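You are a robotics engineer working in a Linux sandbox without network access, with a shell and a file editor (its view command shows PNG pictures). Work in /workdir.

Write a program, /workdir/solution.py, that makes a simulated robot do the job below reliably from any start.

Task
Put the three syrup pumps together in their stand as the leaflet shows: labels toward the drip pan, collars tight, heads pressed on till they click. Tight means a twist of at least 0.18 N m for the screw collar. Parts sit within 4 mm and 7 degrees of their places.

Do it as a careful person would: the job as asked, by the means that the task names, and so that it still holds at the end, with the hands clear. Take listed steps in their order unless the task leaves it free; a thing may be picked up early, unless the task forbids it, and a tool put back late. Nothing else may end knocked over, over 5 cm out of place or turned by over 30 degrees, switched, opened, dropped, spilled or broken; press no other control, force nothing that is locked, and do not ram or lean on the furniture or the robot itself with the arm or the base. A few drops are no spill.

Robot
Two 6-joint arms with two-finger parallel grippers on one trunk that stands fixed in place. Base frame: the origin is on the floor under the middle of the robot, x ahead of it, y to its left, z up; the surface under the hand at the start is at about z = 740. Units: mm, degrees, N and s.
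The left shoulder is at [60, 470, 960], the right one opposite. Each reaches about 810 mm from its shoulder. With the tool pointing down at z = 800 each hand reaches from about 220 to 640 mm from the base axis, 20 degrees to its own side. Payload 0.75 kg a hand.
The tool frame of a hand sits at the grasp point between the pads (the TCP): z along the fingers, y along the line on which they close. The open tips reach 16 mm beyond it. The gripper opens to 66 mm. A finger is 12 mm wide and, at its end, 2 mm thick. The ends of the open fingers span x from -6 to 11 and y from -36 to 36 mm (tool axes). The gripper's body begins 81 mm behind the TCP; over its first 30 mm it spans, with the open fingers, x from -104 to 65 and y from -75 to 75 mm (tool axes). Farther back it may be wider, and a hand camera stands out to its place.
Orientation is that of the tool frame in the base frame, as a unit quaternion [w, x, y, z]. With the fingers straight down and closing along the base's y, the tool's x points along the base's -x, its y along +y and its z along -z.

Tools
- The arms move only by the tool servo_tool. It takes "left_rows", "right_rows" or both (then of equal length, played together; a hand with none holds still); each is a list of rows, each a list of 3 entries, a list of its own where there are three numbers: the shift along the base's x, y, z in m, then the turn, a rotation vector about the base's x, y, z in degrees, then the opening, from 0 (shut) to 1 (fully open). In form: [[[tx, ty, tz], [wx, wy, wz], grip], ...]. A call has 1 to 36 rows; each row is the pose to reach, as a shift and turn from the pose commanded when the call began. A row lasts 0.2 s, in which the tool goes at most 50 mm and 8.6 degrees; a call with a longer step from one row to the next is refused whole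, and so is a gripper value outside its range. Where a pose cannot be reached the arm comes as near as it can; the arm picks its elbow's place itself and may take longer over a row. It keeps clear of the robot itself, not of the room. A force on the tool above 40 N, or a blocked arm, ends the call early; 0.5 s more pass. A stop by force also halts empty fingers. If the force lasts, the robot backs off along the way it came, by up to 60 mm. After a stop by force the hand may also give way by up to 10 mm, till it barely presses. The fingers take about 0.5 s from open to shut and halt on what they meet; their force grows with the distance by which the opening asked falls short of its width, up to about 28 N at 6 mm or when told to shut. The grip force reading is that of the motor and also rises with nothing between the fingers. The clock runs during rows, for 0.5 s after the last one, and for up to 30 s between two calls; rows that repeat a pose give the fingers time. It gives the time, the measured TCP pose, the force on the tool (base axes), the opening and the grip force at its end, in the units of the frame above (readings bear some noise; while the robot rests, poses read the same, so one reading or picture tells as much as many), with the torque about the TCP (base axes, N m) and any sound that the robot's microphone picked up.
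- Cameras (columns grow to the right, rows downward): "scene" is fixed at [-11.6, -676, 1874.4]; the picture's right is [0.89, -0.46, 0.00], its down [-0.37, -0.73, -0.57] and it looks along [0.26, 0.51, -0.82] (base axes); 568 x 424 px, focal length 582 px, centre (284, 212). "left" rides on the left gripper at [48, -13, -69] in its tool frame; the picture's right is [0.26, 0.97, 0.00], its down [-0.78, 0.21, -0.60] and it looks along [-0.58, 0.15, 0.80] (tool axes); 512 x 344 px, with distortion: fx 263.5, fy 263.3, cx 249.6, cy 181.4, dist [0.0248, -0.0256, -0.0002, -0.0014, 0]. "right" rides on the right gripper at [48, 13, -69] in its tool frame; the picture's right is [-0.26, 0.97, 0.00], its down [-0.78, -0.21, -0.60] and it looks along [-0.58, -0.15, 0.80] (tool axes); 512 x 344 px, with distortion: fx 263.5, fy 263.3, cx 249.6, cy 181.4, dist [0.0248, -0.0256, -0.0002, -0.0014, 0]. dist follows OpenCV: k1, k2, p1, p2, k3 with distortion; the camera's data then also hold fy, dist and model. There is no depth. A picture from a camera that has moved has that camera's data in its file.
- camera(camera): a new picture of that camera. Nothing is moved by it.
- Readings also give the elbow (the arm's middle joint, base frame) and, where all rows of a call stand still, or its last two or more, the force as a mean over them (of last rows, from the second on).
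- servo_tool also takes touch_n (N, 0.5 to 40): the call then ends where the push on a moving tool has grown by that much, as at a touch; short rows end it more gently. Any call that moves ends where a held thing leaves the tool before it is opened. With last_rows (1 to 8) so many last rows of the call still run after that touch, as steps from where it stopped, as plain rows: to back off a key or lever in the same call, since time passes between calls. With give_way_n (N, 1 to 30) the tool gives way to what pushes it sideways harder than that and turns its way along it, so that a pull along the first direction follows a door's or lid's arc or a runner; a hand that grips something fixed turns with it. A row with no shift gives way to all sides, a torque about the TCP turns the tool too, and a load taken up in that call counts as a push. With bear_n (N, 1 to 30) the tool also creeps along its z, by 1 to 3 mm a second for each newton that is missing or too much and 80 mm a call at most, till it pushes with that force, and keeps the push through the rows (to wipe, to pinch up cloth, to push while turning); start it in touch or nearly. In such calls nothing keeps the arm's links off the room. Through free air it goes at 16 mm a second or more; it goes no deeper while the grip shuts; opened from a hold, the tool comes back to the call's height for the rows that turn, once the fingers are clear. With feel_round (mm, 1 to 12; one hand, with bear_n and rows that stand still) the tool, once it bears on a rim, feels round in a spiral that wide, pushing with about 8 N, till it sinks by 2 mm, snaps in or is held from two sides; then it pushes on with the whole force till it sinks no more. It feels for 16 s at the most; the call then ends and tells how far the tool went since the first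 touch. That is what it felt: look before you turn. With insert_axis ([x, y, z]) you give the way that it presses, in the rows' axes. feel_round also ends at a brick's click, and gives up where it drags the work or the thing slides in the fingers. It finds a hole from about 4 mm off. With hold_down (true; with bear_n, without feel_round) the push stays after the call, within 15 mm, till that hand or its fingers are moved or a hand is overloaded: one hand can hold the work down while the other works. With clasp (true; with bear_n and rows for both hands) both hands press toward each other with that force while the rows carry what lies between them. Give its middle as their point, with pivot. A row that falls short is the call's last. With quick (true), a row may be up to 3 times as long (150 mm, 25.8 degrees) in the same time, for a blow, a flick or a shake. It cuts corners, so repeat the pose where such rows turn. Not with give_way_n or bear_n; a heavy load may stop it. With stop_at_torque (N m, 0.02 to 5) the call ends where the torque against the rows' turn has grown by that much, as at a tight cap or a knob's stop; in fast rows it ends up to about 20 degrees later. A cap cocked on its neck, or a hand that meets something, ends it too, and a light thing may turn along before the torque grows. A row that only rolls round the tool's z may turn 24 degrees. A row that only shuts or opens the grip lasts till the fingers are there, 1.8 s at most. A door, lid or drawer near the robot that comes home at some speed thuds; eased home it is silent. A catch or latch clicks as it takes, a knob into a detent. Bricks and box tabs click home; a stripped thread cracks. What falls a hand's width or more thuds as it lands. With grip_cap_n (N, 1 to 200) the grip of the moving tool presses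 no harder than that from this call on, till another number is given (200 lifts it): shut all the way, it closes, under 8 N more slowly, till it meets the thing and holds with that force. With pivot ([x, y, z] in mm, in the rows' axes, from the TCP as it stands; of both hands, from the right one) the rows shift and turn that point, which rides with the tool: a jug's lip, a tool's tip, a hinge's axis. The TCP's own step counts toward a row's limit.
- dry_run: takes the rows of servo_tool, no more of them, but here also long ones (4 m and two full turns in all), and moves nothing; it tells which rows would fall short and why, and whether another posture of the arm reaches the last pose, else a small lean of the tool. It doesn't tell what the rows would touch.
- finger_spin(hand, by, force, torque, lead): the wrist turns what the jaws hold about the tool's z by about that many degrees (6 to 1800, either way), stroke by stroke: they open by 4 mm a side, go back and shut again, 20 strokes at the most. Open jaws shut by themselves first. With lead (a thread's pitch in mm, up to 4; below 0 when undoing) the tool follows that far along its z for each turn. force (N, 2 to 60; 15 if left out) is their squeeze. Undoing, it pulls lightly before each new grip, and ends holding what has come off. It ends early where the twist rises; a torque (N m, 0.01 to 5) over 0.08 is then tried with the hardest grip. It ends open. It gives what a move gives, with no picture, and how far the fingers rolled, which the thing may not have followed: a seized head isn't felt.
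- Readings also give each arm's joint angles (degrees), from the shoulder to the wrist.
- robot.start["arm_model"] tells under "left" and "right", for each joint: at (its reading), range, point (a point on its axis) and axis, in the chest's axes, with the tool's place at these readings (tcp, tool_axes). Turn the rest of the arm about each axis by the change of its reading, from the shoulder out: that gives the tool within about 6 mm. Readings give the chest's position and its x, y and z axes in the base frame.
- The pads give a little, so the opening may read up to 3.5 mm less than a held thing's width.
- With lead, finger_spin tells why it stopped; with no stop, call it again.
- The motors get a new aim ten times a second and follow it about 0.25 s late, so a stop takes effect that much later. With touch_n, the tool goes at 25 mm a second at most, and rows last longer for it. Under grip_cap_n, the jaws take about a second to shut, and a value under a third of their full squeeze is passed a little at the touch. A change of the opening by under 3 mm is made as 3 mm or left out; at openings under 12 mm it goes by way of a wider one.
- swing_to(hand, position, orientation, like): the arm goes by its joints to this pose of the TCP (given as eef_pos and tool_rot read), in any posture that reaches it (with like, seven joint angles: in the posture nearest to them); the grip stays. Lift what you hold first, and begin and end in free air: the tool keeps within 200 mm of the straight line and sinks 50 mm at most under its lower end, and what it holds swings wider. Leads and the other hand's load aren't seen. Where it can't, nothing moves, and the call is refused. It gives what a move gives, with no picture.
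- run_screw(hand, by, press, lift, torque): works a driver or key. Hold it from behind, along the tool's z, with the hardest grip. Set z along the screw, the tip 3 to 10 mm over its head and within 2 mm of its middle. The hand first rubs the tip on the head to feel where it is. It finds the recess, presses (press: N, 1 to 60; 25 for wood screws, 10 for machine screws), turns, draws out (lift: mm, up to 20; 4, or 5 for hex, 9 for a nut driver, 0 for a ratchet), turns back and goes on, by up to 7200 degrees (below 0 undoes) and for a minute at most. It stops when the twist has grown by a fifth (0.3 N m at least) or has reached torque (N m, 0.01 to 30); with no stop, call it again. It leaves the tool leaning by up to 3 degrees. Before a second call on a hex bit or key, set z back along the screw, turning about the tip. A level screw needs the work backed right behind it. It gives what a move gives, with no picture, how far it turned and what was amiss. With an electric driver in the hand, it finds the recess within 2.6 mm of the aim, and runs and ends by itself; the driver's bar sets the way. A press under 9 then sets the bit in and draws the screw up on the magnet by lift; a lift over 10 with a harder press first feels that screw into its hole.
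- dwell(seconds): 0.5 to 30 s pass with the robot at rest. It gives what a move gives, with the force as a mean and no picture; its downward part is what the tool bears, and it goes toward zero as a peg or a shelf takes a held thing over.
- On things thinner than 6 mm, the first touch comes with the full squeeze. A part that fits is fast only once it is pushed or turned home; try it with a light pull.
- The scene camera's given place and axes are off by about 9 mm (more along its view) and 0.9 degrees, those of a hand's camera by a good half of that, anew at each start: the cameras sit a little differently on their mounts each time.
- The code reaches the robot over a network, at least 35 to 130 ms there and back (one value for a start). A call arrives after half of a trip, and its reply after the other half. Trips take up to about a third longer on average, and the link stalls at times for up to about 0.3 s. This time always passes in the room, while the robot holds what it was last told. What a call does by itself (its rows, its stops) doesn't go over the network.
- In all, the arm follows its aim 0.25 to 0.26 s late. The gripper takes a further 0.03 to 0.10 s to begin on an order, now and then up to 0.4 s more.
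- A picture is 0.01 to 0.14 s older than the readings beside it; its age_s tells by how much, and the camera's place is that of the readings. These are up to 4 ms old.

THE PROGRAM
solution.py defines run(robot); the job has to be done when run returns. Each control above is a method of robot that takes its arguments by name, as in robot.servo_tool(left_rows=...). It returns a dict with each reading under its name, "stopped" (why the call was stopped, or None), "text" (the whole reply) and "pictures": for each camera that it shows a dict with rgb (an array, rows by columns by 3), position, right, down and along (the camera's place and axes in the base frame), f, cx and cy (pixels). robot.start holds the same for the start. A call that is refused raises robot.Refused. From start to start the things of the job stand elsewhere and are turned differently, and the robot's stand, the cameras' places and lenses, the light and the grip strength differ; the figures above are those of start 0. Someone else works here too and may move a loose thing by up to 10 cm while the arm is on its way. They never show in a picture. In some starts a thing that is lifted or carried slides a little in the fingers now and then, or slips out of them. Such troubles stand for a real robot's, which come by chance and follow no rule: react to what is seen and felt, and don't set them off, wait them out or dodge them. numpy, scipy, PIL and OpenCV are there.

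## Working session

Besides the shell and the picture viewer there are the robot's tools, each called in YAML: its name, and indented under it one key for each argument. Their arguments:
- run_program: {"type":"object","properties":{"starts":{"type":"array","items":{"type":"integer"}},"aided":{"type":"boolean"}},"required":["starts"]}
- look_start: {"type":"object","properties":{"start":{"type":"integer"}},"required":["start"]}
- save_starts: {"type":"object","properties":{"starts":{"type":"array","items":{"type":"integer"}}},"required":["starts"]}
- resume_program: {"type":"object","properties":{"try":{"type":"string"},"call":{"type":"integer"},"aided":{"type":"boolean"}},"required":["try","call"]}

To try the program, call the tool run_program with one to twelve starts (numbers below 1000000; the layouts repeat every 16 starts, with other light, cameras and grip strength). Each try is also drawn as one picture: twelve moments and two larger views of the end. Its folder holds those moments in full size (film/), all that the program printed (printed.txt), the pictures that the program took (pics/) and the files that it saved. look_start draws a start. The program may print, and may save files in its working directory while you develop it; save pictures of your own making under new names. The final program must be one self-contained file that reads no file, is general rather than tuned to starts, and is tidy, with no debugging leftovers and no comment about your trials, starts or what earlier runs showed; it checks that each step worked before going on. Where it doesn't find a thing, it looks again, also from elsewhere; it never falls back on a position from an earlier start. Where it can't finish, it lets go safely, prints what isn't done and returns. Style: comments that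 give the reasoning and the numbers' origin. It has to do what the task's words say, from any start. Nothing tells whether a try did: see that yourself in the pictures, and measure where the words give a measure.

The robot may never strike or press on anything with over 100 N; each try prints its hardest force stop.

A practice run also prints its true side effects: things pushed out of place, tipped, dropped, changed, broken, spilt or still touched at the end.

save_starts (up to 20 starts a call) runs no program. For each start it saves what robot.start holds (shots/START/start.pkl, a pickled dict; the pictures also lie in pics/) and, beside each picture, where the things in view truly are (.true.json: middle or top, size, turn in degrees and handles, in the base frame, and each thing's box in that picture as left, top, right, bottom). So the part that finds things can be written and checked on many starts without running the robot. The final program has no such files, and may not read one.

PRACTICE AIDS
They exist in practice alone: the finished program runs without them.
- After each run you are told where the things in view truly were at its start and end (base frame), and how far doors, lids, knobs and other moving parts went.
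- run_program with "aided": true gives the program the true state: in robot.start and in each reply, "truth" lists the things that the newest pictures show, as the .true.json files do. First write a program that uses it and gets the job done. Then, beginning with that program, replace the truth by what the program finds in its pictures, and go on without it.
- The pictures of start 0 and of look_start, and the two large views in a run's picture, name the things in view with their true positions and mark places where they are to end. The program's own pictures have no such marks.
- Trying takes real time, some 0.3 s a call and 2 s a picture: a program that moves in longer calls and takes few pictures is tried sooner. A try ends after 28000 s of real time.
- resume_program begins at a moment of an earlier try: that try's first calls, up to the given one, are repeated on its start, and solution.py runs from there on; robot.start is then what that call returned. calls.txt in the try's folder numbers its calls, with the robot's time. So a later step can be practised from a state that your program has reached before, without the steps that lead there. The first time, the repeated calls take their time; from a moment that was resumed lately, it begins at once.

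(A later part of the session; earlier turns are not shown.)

View /workdir/dev/v.png

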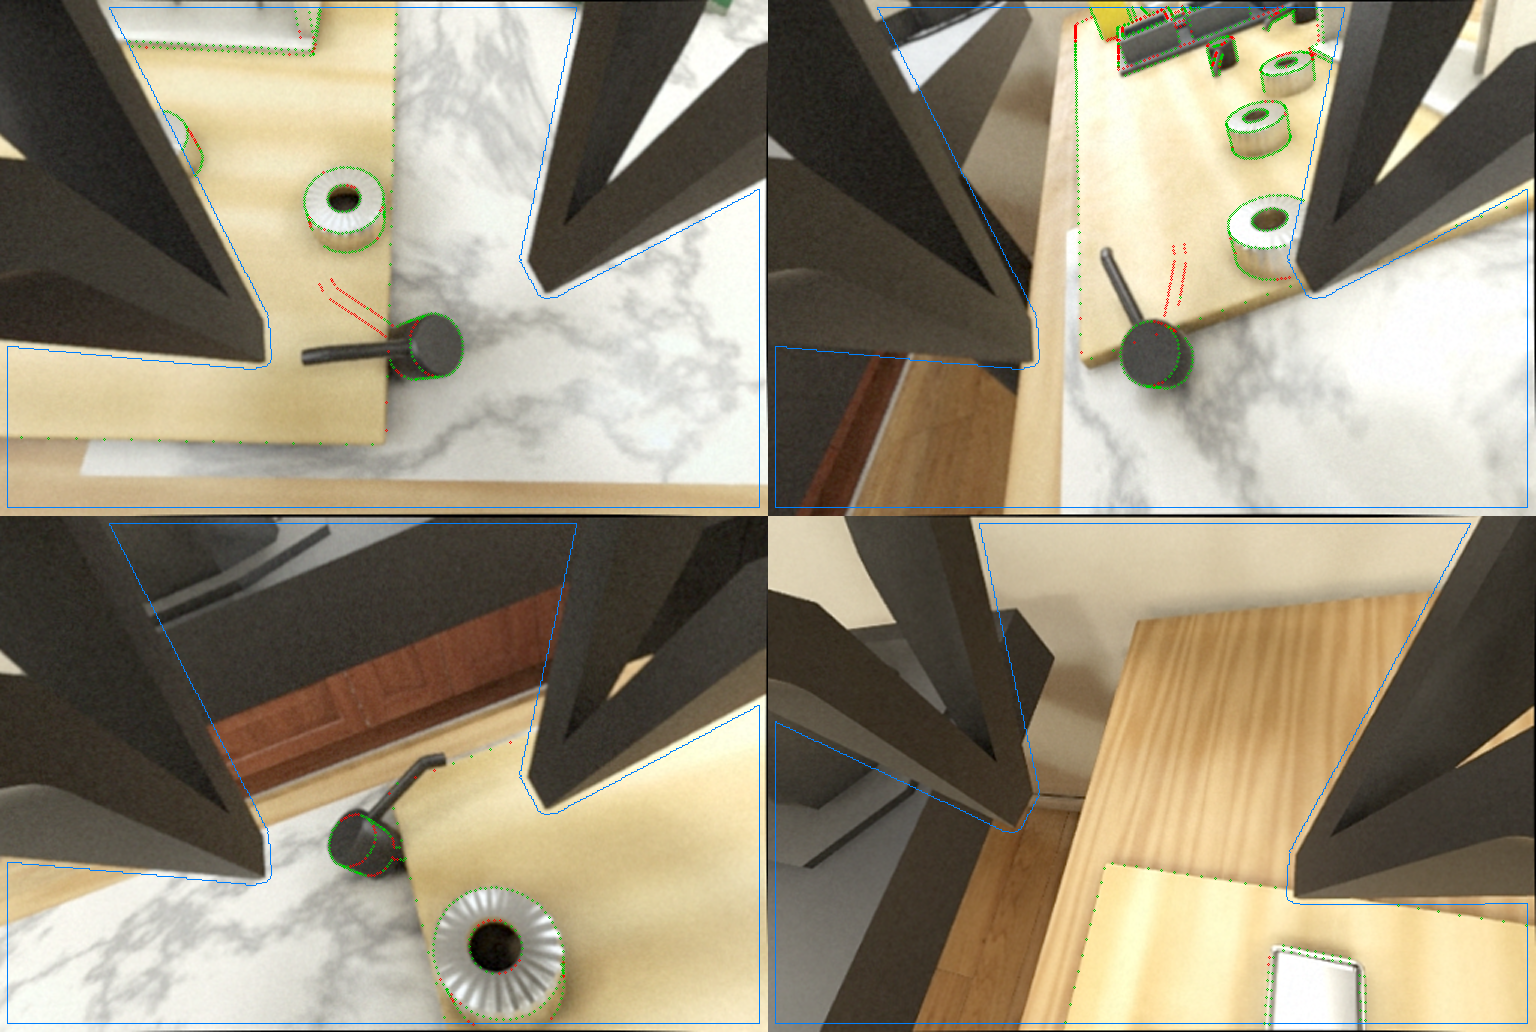

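View /workdir/runs/032_start51/film.png

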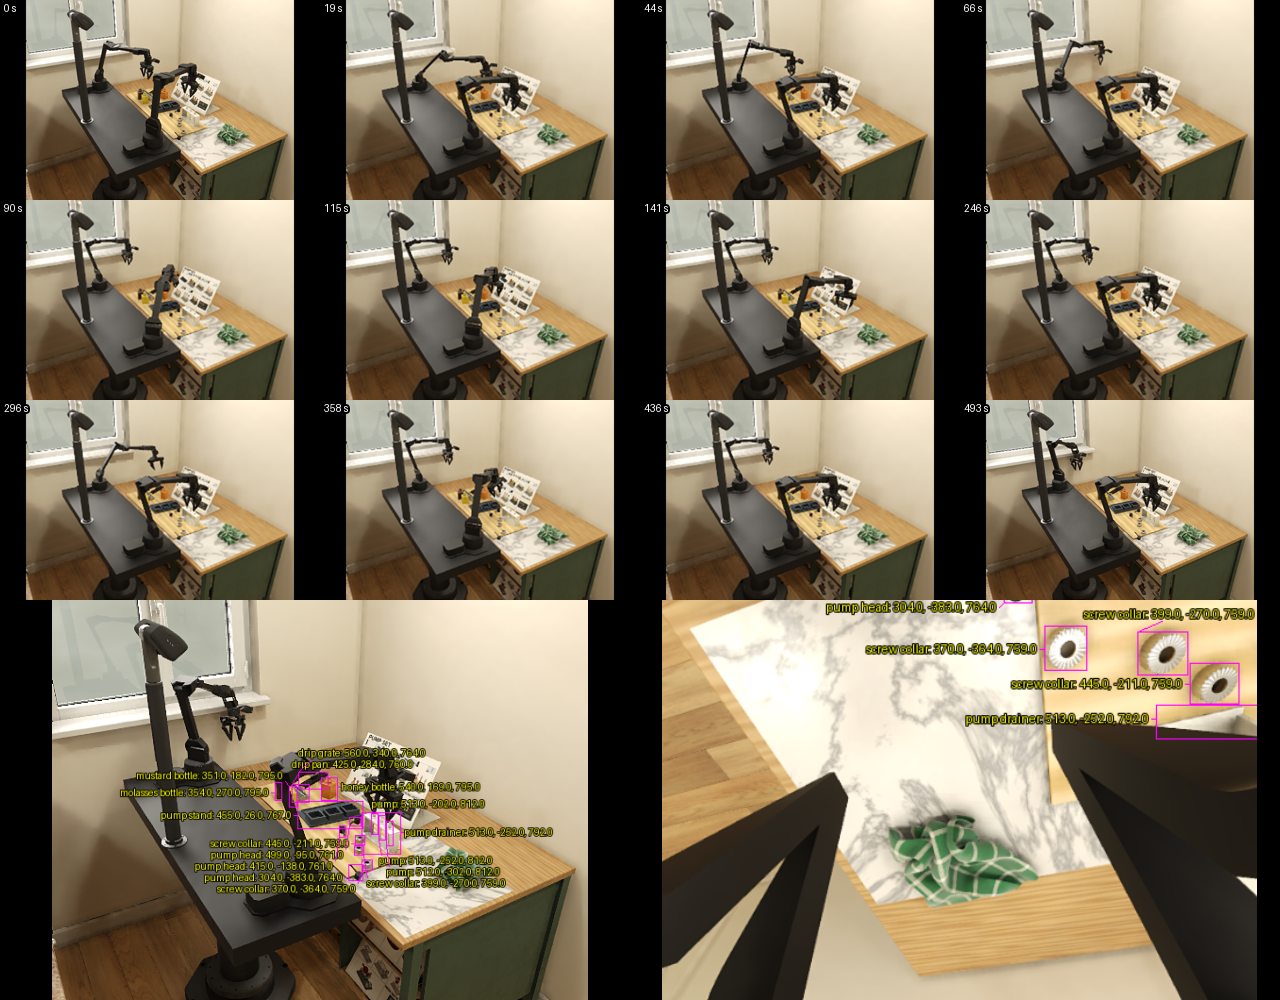

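```bash
cd /workdir/dev; wc -l src/*.py; cat build.sh; cat src/00_base.py src/10_kin.py src/20_shapes.py
```

```text
   104 src/00_base.py
    63 src/10_kin.py
   282 src/20_shapes.py
   198 src/30_view.py
   333 src/40_world.py
   156 src/45_find.py
   156 src/50_arm.py
   118 src/60_plan.py
    64 src/70_move.py
   184 src/72_look.py
   254 src/74_handle.py
   144 src/76_stand.py
   324 src/80_job.py
   123 src/90_dev.py
  2503 total
#!/bin/bash
cd /workdir; cat dev/src/[0-9]*.py "$@" > solution.py; python -c "compile(open('solution.py').read(),'s','exec')"
import itertools

import cv2
import numpy as np
from scipy.linalg import block_diag
from scipy.spatial.transform import Rotation

# --------------------------------------------------------------------------------------
# Poses: 4 x 4 matrices in mm; turns are rotation vectors in degrees
# --------------------------------------------------------------------------------------
UP = np.array([0., 0., 1.])


def rot(turn):
    return cv2.Rodrigues(np.radians(np.asarray(turn, float)))[0]


def turn_of(R):
    return np.degrees(Rotation.from_matrix(R[..., :3, :3]).as_rotvec())


def spin(axis, degrees):
    """Poses that turn about a coordinate axis (0, 1, 2), one for each angle."""
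    a = np.radians(np.asarray(degrees, float))
    T = np.zeros(a.shape + (4, 4)) + np.eye(4)
    i, j = (axis + 1) % 3, (axis + 2) % 3
    T[..., i, i] = T[..., j, j] = np.cos(a)
    T[..., j, i], T[..., i, j] = np.sin(a), -np.sin(a)
    return T


def frame(place=(0, 0, 0), R=None):
    T = np.eye(4)
    T[:3, 3] = place
    if R is not None:
        T[:3, :3] = R
    return T


def upright(x, y, z, yaw=0.):
    return frame((x, y, z)) @ spin(2, yaw)


def inv(T):
    return np.linalg.inv(T)


def app(T, points):
    return np.asarray(points, float) @ T[:3, :3].T + T[:3, 3]


def shifted(T, by):
    T = T.copy()
    T[..., :3, 3] += by
    return T


def raised(T, by):
    return shifted(T, UP * by)


def nudge(T, d):
    """The pose shifted by d[:3] and turned by d[3:] about its own origin (base axes)."""
    return frame(T[:3, 3] + d[:3], rot(d[3:]) @ T[:3, :3])


def gap(A, B):
    """What nudges B onto A."""
    return np.r_[A[:3, 3] - B[:3, 3], turn_of(A[:3, :3] @ B[:3, :3].T)]


def norm(v):
    return np.linalg.norm(v, axis=-1)


def unit(v):
    return v / np.maximum(norm(v), 1e-9)[..., None]


def wrap(degrees, period=360.):
    return (degrees + period / 2) % period - period / 2


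def yaw_of(T):
    return np.degrees(np.arctan2(T[..., 1, 0] - T[..., 0, 1], T[..., 0, 0] + T[..., 1, 1]))


def tilt_of(T):
    return np.degrees(np.arccos(np.clip(T[..., 2, 2], -1, 1)))


def lattice(*axes):
    return np.stack(np.meshgrid(*axes, indexing='ij'), -1).reshape(-1, len(axes))


def carry(offset):
    """How a small shift and turn about one point shows at a point that lies `offset` from it."""
    M = np.eye(6)
    M[:3, 3:] = np.radians(np.cross(np.eye(3), offset).T)
    return M


class Trouble(Exception):
    """A step did not work out; the caller looks again and tries anew, or gives up."""


# --------------------------------------------------------------------------------------
# Arm geometry
# --------------------------------------------------------------------------------------
class Linkage:
    """Waist, shoulder, elbow and a wrist whose three axes meet, as robot.start describes them.

    The left arm mirrors the right one; its signs are flipped so that one set of formulas serves.
    """
    JOINTS = [0, 1, 3, 4, 5, 6]     # the third of the seven readings is no joint

    def __init__(self, start, side):
        model = start['arm_model'][side]
        points = np.array(model['point'])[self.JOINTS]
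        way = np.sign(model['axis'][0][2])
        self.signs = np.array([way, 1, 1, way, 1, way])
        self.range = np.sort(np.array(model['range'])[self.JOINTS] * self.signs[:, None], axis=1)
        self.shoulder = points[1] + start['chest position']
        upper = points[2] - points[1]
        self.lengths = norm(np.array([upper, points[4] - points[2], model['tcp'] - points[4]]))
        heading = spin(2, way * model['at'][0])[:3, 0]
        self.crook = np.degrees(np.arctan2(upper @ heading, upper[2])) - model['at'][1]

    def forward(self, q):
        """Tool pose, and a point on each joint's axis with that axis."""
        waist = frame(self.shoulder) @ spin(2, q[0])
        elbow = waist @ spin(1, q[1] + self.crook) @ frame(UP * self.lengths[0]) @ spin(1, q[2] - self.crook)
        wrist = elbow @ frame(UP * self.lengths[1]) @ spin(2, q[3])
        tool = wrist @ spin(1, q[4]) @ spin(2, q[5]) @ frame(UP * self.lengths[2])
        links = np.array([waist, waist, elbow, wrist, wrist, tool])
        return tool, links[:, :3, 3], links[np.arange(6), :3, [2, 1, 1, 2, 1, 2]]

    def jacobian(self, q, at=None):
        """Shift (mm) and turn (degrees) of the hand at a point, per degree of each joint."""
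        tool, points, axes = self.forward(q)
        at = tool[:3, 3] if at is None else at
        return np.vstack([np.radians(np.cross(axes, at - points)).T, axes.T])

    def inverse(self, T):
        """Joint angles with the elbow up and the wrist bent down; a straight elbow if too far."""
        a, b, c = self.lengths
        w = T[..., :3, 3] - c * T[..., :3, 2] - self.shoulder
        q0 = np.degrees(np.arctan2(w[..., 1], w[..., 0]))
        bend = np.arccos(np.clip(((w * w).sum(-1) - a * a - b * b) / (2 * a * b), -1, 1))
        lean = np.arctan2(norm(w[..., :2]), w[..., 2]) - np.arctan2(b * np.sin(bend), a + b * np.cos(bend))
        q1, q2 = np.degrees(lean) - self.crook, np.degrees(bend) + self.crook
        W = spin(1, -q1 - q2) @ spin(2, -q0) @ T
        q3 = np.degrees(np.arctan2(W[..., 1, 2], W[..., 0, 2]))
        q5 = np.degrees(np.arctan2(W[..., 2, 1], -W[..., 2, 0]))
        return np.stack([q0, q1, q2, q3, tilt_of(W), q5], -1)

    def read(self, reply, side):
        """Joint angles from all readings together: each alone is rounded and a little noisy."""
        q = np.array(reply[side + '_joint angles'])[self.JOINTS] * self.signs
        tool, points, axes = self.forward(q)
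        w, x, y, z = reply[side + '_tool_rot']
        read = frame(reply[side + '_eef_pos'], Rotation.from_quat([x, y, z, w]).as_matrix())
        elbow = self.jacobian(q, points[2])[:3] * [1, 1, 0, 0, 0, 0]
        noise = np.repeat([.04, .04, .2, .06, .2], 3)
        A = np.vstack([np.eye(6), self.jacobian(q), elbow]) / noise[:, None]
        b = np.r_[np.zeros(6), gap(read, tool), reply[side + '_elbow'] - points[2]] / noise
        return q + np.linalg.lstsq(A, b, rcond=None)[0]


# --------------------------------------------------------------------------------------
# The parts: sizes in mm from close-up pictures, z from the foot, the front toward -y
# --------------------------------------------------------------------------------------
class Shape:
    """The edges that show in a picture, and the solids that hide things or stand in the way."""

    def __init__(self, step, crisp=1., round=False):
        """`step` is the spacing of the edge points, `crisp` the share of them that a picture usually shows."""
        self.step, self.crisp, self.round = step, crisp, round
        self.rows, self.boxes, self.cylinders = [], [], []

    def edge(self, points, along, radius=0., out=(0, 0, 0), side=0, faced=False):
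        """A rounded edge is given by its core line, its radius and the way that it faces."""
        ones = np.ones((len(points), 1))
        self.rows.append(np.c_[points, along * ones, out * ones, ones * [radius, side, faced, len(self.rows)]])

    def line(self, a, b, *rounding):
        a, b = np.array(a, float), np.array(b, float)
        n = max(2, int(norm(b - a) / self.step))
        self.edge(a + np.outer((np.arange(n) + .5) / n, b - a), unit(b - a), *rounding)

    def rod(self, a, b, radius):
        for side in (-1, 1):
            self.line(a, b, radius, (0, 0, 0), side)

    def ring(self, r, z, rounded=0., up=1):
        n = max(6, int(2 * r / self.step))
        for third in range(3):
            R = spin(2, (np.arange(n) / n + third) * 120)[:, :3, :3]
            self.edge(R @ [r - rounded, 0, z - up * rounded], R[:, :, 1], rounded, R @ unit(np.array([1., 0, up])))

    def rectangle(self, a, b, z, x=0, y=0, cut=0, rounded=0., out=1, up=1, faced=False):
        """A wall's top or foot. A faced one shows only while the wall does, as like meets like."""
        a, b, z = a - out * rounded, b - out * rounded, z - up * rounded
        for g in (-1, 1):
            for p, q, way in (((cut - a, g * b), (a - cut, g * b), (0, g)), ((g * a, cut - b), (g * a, b - cut), (g, 0))):
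                facing = unit(np.r_[np.multiply(way, out), 0 if faced else up])
                self.line(np.r_[p, z] + (x, y, 0), np.r_[q, z] + (x, y, 0), rounded, facing, 0, faced)

    def solid(self, a, b, z0, z1, x=0, y=0):
        self.boxes.append([[x - a, y - b, z0], [x + a, y + b, z1]])

    def posts(self, a, b, z0, z1, x=0, y=0):
        for g, h in ((-1, -1), (-1, 1), (1, -1), (1, 1)):
            self.line((x + g * a, y + h * b, z0), (x + g * a, y + h * b, z1))

    def block(self, a, b, z0, z1, x=0, y=0):
        self.solid(a, b, z0, z1, x, y)
        self.posts(a, b, z0, z1, x, y)
        self.rectangle(a, b, z0, x, y)
        self.rectangle(a, b, z1, x, y)

    def walls(self, a, b, thick, z0, z1, x=0, y=0):
        for g in (-1, 1):
            self.solid(thick / 2, b + thick, z0, z1, x + g * (a + thick / 2), y)
            self.solid(a + thick, thick / 2, z0, z1, x, y + g * (b + thick / 2))

    def column(self, r, z0, z1):
        self.cylinders.append((r, z0, z1))
        self.rod((0, 0, z0 + 1), (0, 0, z1 - 1), r)

    def done(self):
        self.rows = np.vstack(self.rows)
        self.boxes = np.array(self.boxes, float).reshape(-1, 2, 3)
        skin = [lattice(*(np.linspace(a, b, int((b - a) / 20) + 2) for a, b in box.T)) for box in self.boxes]
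        for r, z0, z1 in self.cylinders:
            rim = spin(2, np.arange(8) * 45)[:, :3, 0] * r
            skin += [rim + UP * z for z in np.linspace(z0, z1, int((z1 - z0) / 20) + 2)]
        self.skin = np.vstack(skin)     # points on the outside
        self.low, self.high = self.skin.min(0), self.skin.max(0)
        self.middle, self.reach = (self.low + self.high) / 2, norm(self.high - self.low) / 2
        return self

    def outline(self, eye):
        """Points on the edges that face the eye, their directions and the edge each belongs to."""
        core, along, out = self.rows[:, :3], self.rows[:, 3:6], self.rows[:, 6:9]
        radius, side, faced, group = self.rows[:, 9:].T
        sight = eye - core
        sight -= along * (sight * along).sum(1)[:, None]
        lean = (radius / np.maximum(norm(sight), radius + .1))[:, None]
        across = np.cross(along, unit(sight))
        across *= np.where(side, side, np.sign((across * out).sum(1)))[:, None]
        normal = lean * unit(sight) + np.sqrt(1 - lean ** 2) * across
        # A rounded edge is crisp where it is the silhouette, or nearly so, as a glossy face then mirrors
        # the background; face on, only a tight one shows.
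        rim = (side != 0) | ((normal * out).sum(1) > np.where(radius < 2, .7, .35))
        points = core + radius[:, None] * np.where(rim[:, None], normal, out)
        keep = (rim | (radius < 2)) & ((unit(sight) * out).sum(1) > 1.25 * faced - 1.01) & ~self.hides(eye, points)
        return points[keep], along[keep], group[keep].astype(int)

    def hides(self, eye, points, grown=-.3):
        """Which points lie behind the solids, as the eye sees them."""
        length = norm(points - eye)
        ray = (points - eye) / length[:, None]
        ray[np.abs(ray) < 1e-9] = 1e-9
        a, b = (self.boxes[:, 0, None] - grown - eye) / ray, (self.boxes[:, 1, None] + grown - eye) / ray
        spans = list(zip(np.minimum(a, b).max(2), np.maximum(a, b).min(2)))
        for r, z0, z1 in self.cylinders:
            A, B = (ray[:, :2] ** 2).sum(1), ray[:, :2] @ eye[:2]
            half = np.sqrt(np.maximum(B * B - A * (eye[:2] @ eye[:2] - (r + grown) ** 2), 0))
            a, b = (z0 - grown - eye[2]) / ray[:, 2], (z1 + grown - eye[2]) / ray[:, 2]
            spans.append((np.maximum((-B - half) / A, np.minimum(a, b)), np.minimum((half - B) / A, np.maximum(a, b))))
        return np.any([(near < far) & (near < length - 1.2) & (far > 0) for near, far in spans], axis=0)

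    def distance(self, points):
        """From each point to the nearest solid; negative inside."""
        flat = norm(points[..., :2])
        overs = [np.maximum(low - points, points - high) for low, high in self.boxes]
        overs += [np.stack([flat - r, np.maximum(z0 - points[..., 2], points[..., 2] - z1)], -1)
                  for r, z0, z1 in self.cylinders]
        return np.min([norm(np.maximum(o, 0)) + np.minimum(o.max(-1), 0) for o in overs], axis=0)


TABLE, BOARD = 740., 750.       # heights of the table and of the work board on it
FLOOR, RIM = 8., 34.            # the stand's plate, and the top of its pockets
POCKETS = [(-78, 30), (0, 30), (78, 30)]
PAN_PLACE, PAN_FLOOR = (0, -36), 4.
NECK, FLANGE = 90., 76.         # a pump hangs in the neck by the underside of its flange
# Above the bottle's foot: a collar that rests on the thread, one that is tight, a head that has clicked on.
COLLAR_LOOSE, COLLAR_TIGHT, HEAD_ON = 83., 77., 112.


def stand_shape():
    s = Shape(5., .93)
    s.solid(119.5, 69.5, .5, FLOOR - .5)
    s.rectangle(120, 70, FLOOR, cut=2, rounded=1.5)
    s.rectangle(120, 70, 0, cut=2, rounded=1.5, up=-1)
    for x, y in POCKETS:
        s.walls(25.9, 25.9, 5.8, FLOOR, 33.6, x, y)
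        s.rectangle(25.7, 25.7, 33.7, x, y)
        s.rectangle(31.8, 31.8, 33.7, x, y)
        s.posts(31.6, 31.6, FLOOR, RIM, x, y)
    s.walls(96, 24.9, 4.6, FLOOR, 13, *PAN_PLACE)
    for z in (8.4, 13.1):
        s.rectangle(95.9, 24.8, z, *PAN_PLACE, out=-1, faced=True)
        s.rectangle(100.7, 29.6, z, *PAN_PLACE, faced=True)
    return s.done()


def bottle_shape():
    s = Shape(2.5, .85)
    r, half, shoulder = 4., 25., 70.
    a = half - r
    s.solid(half - 1, half - 1, 1, shoulder - 1)
    for R in spin(2, [0, 90, 180, 270])[:, :3, :3]:
        s.line(R @ [a, a, r], R @ [a, a, shoulder - r], r, R @ [.707, .707, 0])
        s.line(R @ [a, -a, r], R @ [a, a, r], r, R @ [.707, 0, -.707])
        s.line(R @ [a, -a, shoulder - r], R @ [a, a, shoulder - r], r, R @ [.707, 0, .707])
    s.cylinders.append((13, shoulder, NECK))
    s.rod((0, 0, 74), (0, 0, 88), 13.9)     # over the thread
    s.ring(13.1, NECK)
    s.ring(8.2, NECK)
    return s.done()


def pan_shape():
    s = Shape(4., .88)
    s.solid(95, 24, 0, 3.5)
    s.walls(93.2, 22.2, 1.6, 0, 19.3)
    for g in (-1, 1):       # its rim is a bead
        s.rod((-90, g * 23, 19.6), (90, g * 23, 19.6), 1.25)
        s.rod((g * 94, -19, 19.6), (g * 94, 19, 19.6), 1.25)
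    s.rectangle(95, 24, 0, cut=4, rounded=1.5, up=-1)
    s.rectangle(93, 22, 4.5, cut=4, out=-1, faced=True)
    return s.done()


def grate_shape():
    s = Shape(3., .88)
    s.solid(90, 19.7, 0, 11.5)
    s.posts(90, 19.7, 0, 11.5)
    s.rectangle(90, 19.7, 11.5)
    for y in (-19.7, 19.7):
        s.line((-90, y, .7), (90, y, .7))
    s.solid(13.6, 5.1, 11.5, 27.8)
    s.posts(13.7, 5.2, 12, 27)
    s.rectangle(14, 5.5, 28.2, rounded=1.6)
    return s.done()


def pump_shape():
    s = Shape(1.5, .65, round=True)
    s.column(3.1, 0, 58)
    s.column(7.2, 63, FLANGE)
    s.ring(7.3, 63)
    s.cylinders.append((12.8, FLANGE, 78))
    s.ring(12.9, 78.1)
    s.column(6.9, 78, 92)
    s.ring(5.5, 94.3)
    s.column(3.5, 94, 108)
    s.ring(3.5, 108, .4)
    return s.done()


def rack_shape():
    s = Shape(4., .75)
    s.block(85, 22, 76, 84)
    s.block(85, 30, 0, 3.5)
    for x in (-81, 81):
        s.solid(4, 22, 4, 76, x)
        s.posts(4, 22, 4, 76, x)
    return s.done()


def collar_shape():
    s = Shape(1.5, .8, round=True)
    s.column(17.9, 0, 18)
    s.ring(18, 0)
    s.ring(17.8, 18)
    s.ring(7.3, 18.4)
    s.ring(14.3, -.4)
    return s.done()


def head_shape():
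    s = Shape(1.5, .97)
    s.cylinders += [(12.2, 0, 19.5), (10.5, 19.5, 21.8)]
    s.rod((0, 0, 1), (0, 0, 19), 12.2)
    s.ring(12.2, 0)
    s.ring(12.2, 22, 2.8)
    s.rod((0, -14, 17.1), (0, -44, 17.4), 2.7)
    s.rod((0, -46.5, 15.8), (0, -50, 11.3), 2.6)
    s.solid(2, 20, 15, 19, 0, -32)
    return s.done()


def board_shape():
    s = Shape(10., .8)
    s.solid(150, 400, -10, 0)
    s.rectangle(150, 400, 0)
    return s.done()


SHAPES = {'stand': stand_shape(), 'bottle': bottle_shape(), 'pan': pan_shape(), 'grate': grate_shape(),
          'pump': pump_shape(), 'rack': rack_shape(), 'collar': collar_shape(), 'head': head_shape(),
          'board': board_shape()}

# The leaflet leans on an easel just behind the board. It is only kept clear of, with room to spare.
EASEL = Shape(100.)
EASEL.block(5, 260, 0, 300)
EASEL.done()
EASEL_PLACE = frame((185, 0, -10)) @ spin(1, 25)

BEAM = Shape(100.)      # the beam that carries the arms, with the margin that the robot keeps from it
BEAM.block(190, 600, 800, 850)
BEAM.done()

BERTH = Shape(100.)     # the room that a hand needs round a part
BERTH.column(110, -50, 100)
BERTH.done()

# The fingers in the tool frame: a wedge that thickens from its tip up.
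TIP = 14.66
PAD = np.array([3., 0., 8.])    # the middle of the pads' lower ends
SECTIONS = np.array([   # height over the tip; x from, to; y from, to (outward from the pad)
    [0, -1.8, 7.97, .05, 2.47],
    [20, -8.8, 12.1, 1.9, 10.9],
    [42, -16.6, 16.6, 4., 20.2],
    [64, -24.3, 24., 6., 26.],
    [80, -30., 28., 7.5, 36.]])


def finger_edges(width):
    """The three crisp edges of each finger, which tie the camera to the fingertips."""
    s = Shape(1.5)
    (_, back, front, inner, outer), (h, back2, front2, inner2, outer2) = SECTIONS[[0, 2]]
    for g in (-1, 1):
        def at(x, y, height):
            return x, g * (width / 2 + y), TIP - height
        s.line(at(back + 1, inner, 0), at(front - 1, inner, 0))
        s.line(at(front, outer, 0), at(front2, outer2, h))
        s.line(at(back, inner, 0), at(back2, inner2, h))
    s.solid(1, 1, -200, -199)
    return s.done()


def finger_sections(width):
    """Corners of the fingers' cross-sections: finger, section, corner, xyz."""
    return np.array([[[(x, g * (width / 2 + y), TIP - h) for x in (x0, x1) for y in (y0, y1)]
                      for h, x0, x1, y0, y1 in SECTIONS] for g in (-1, 1)])
```

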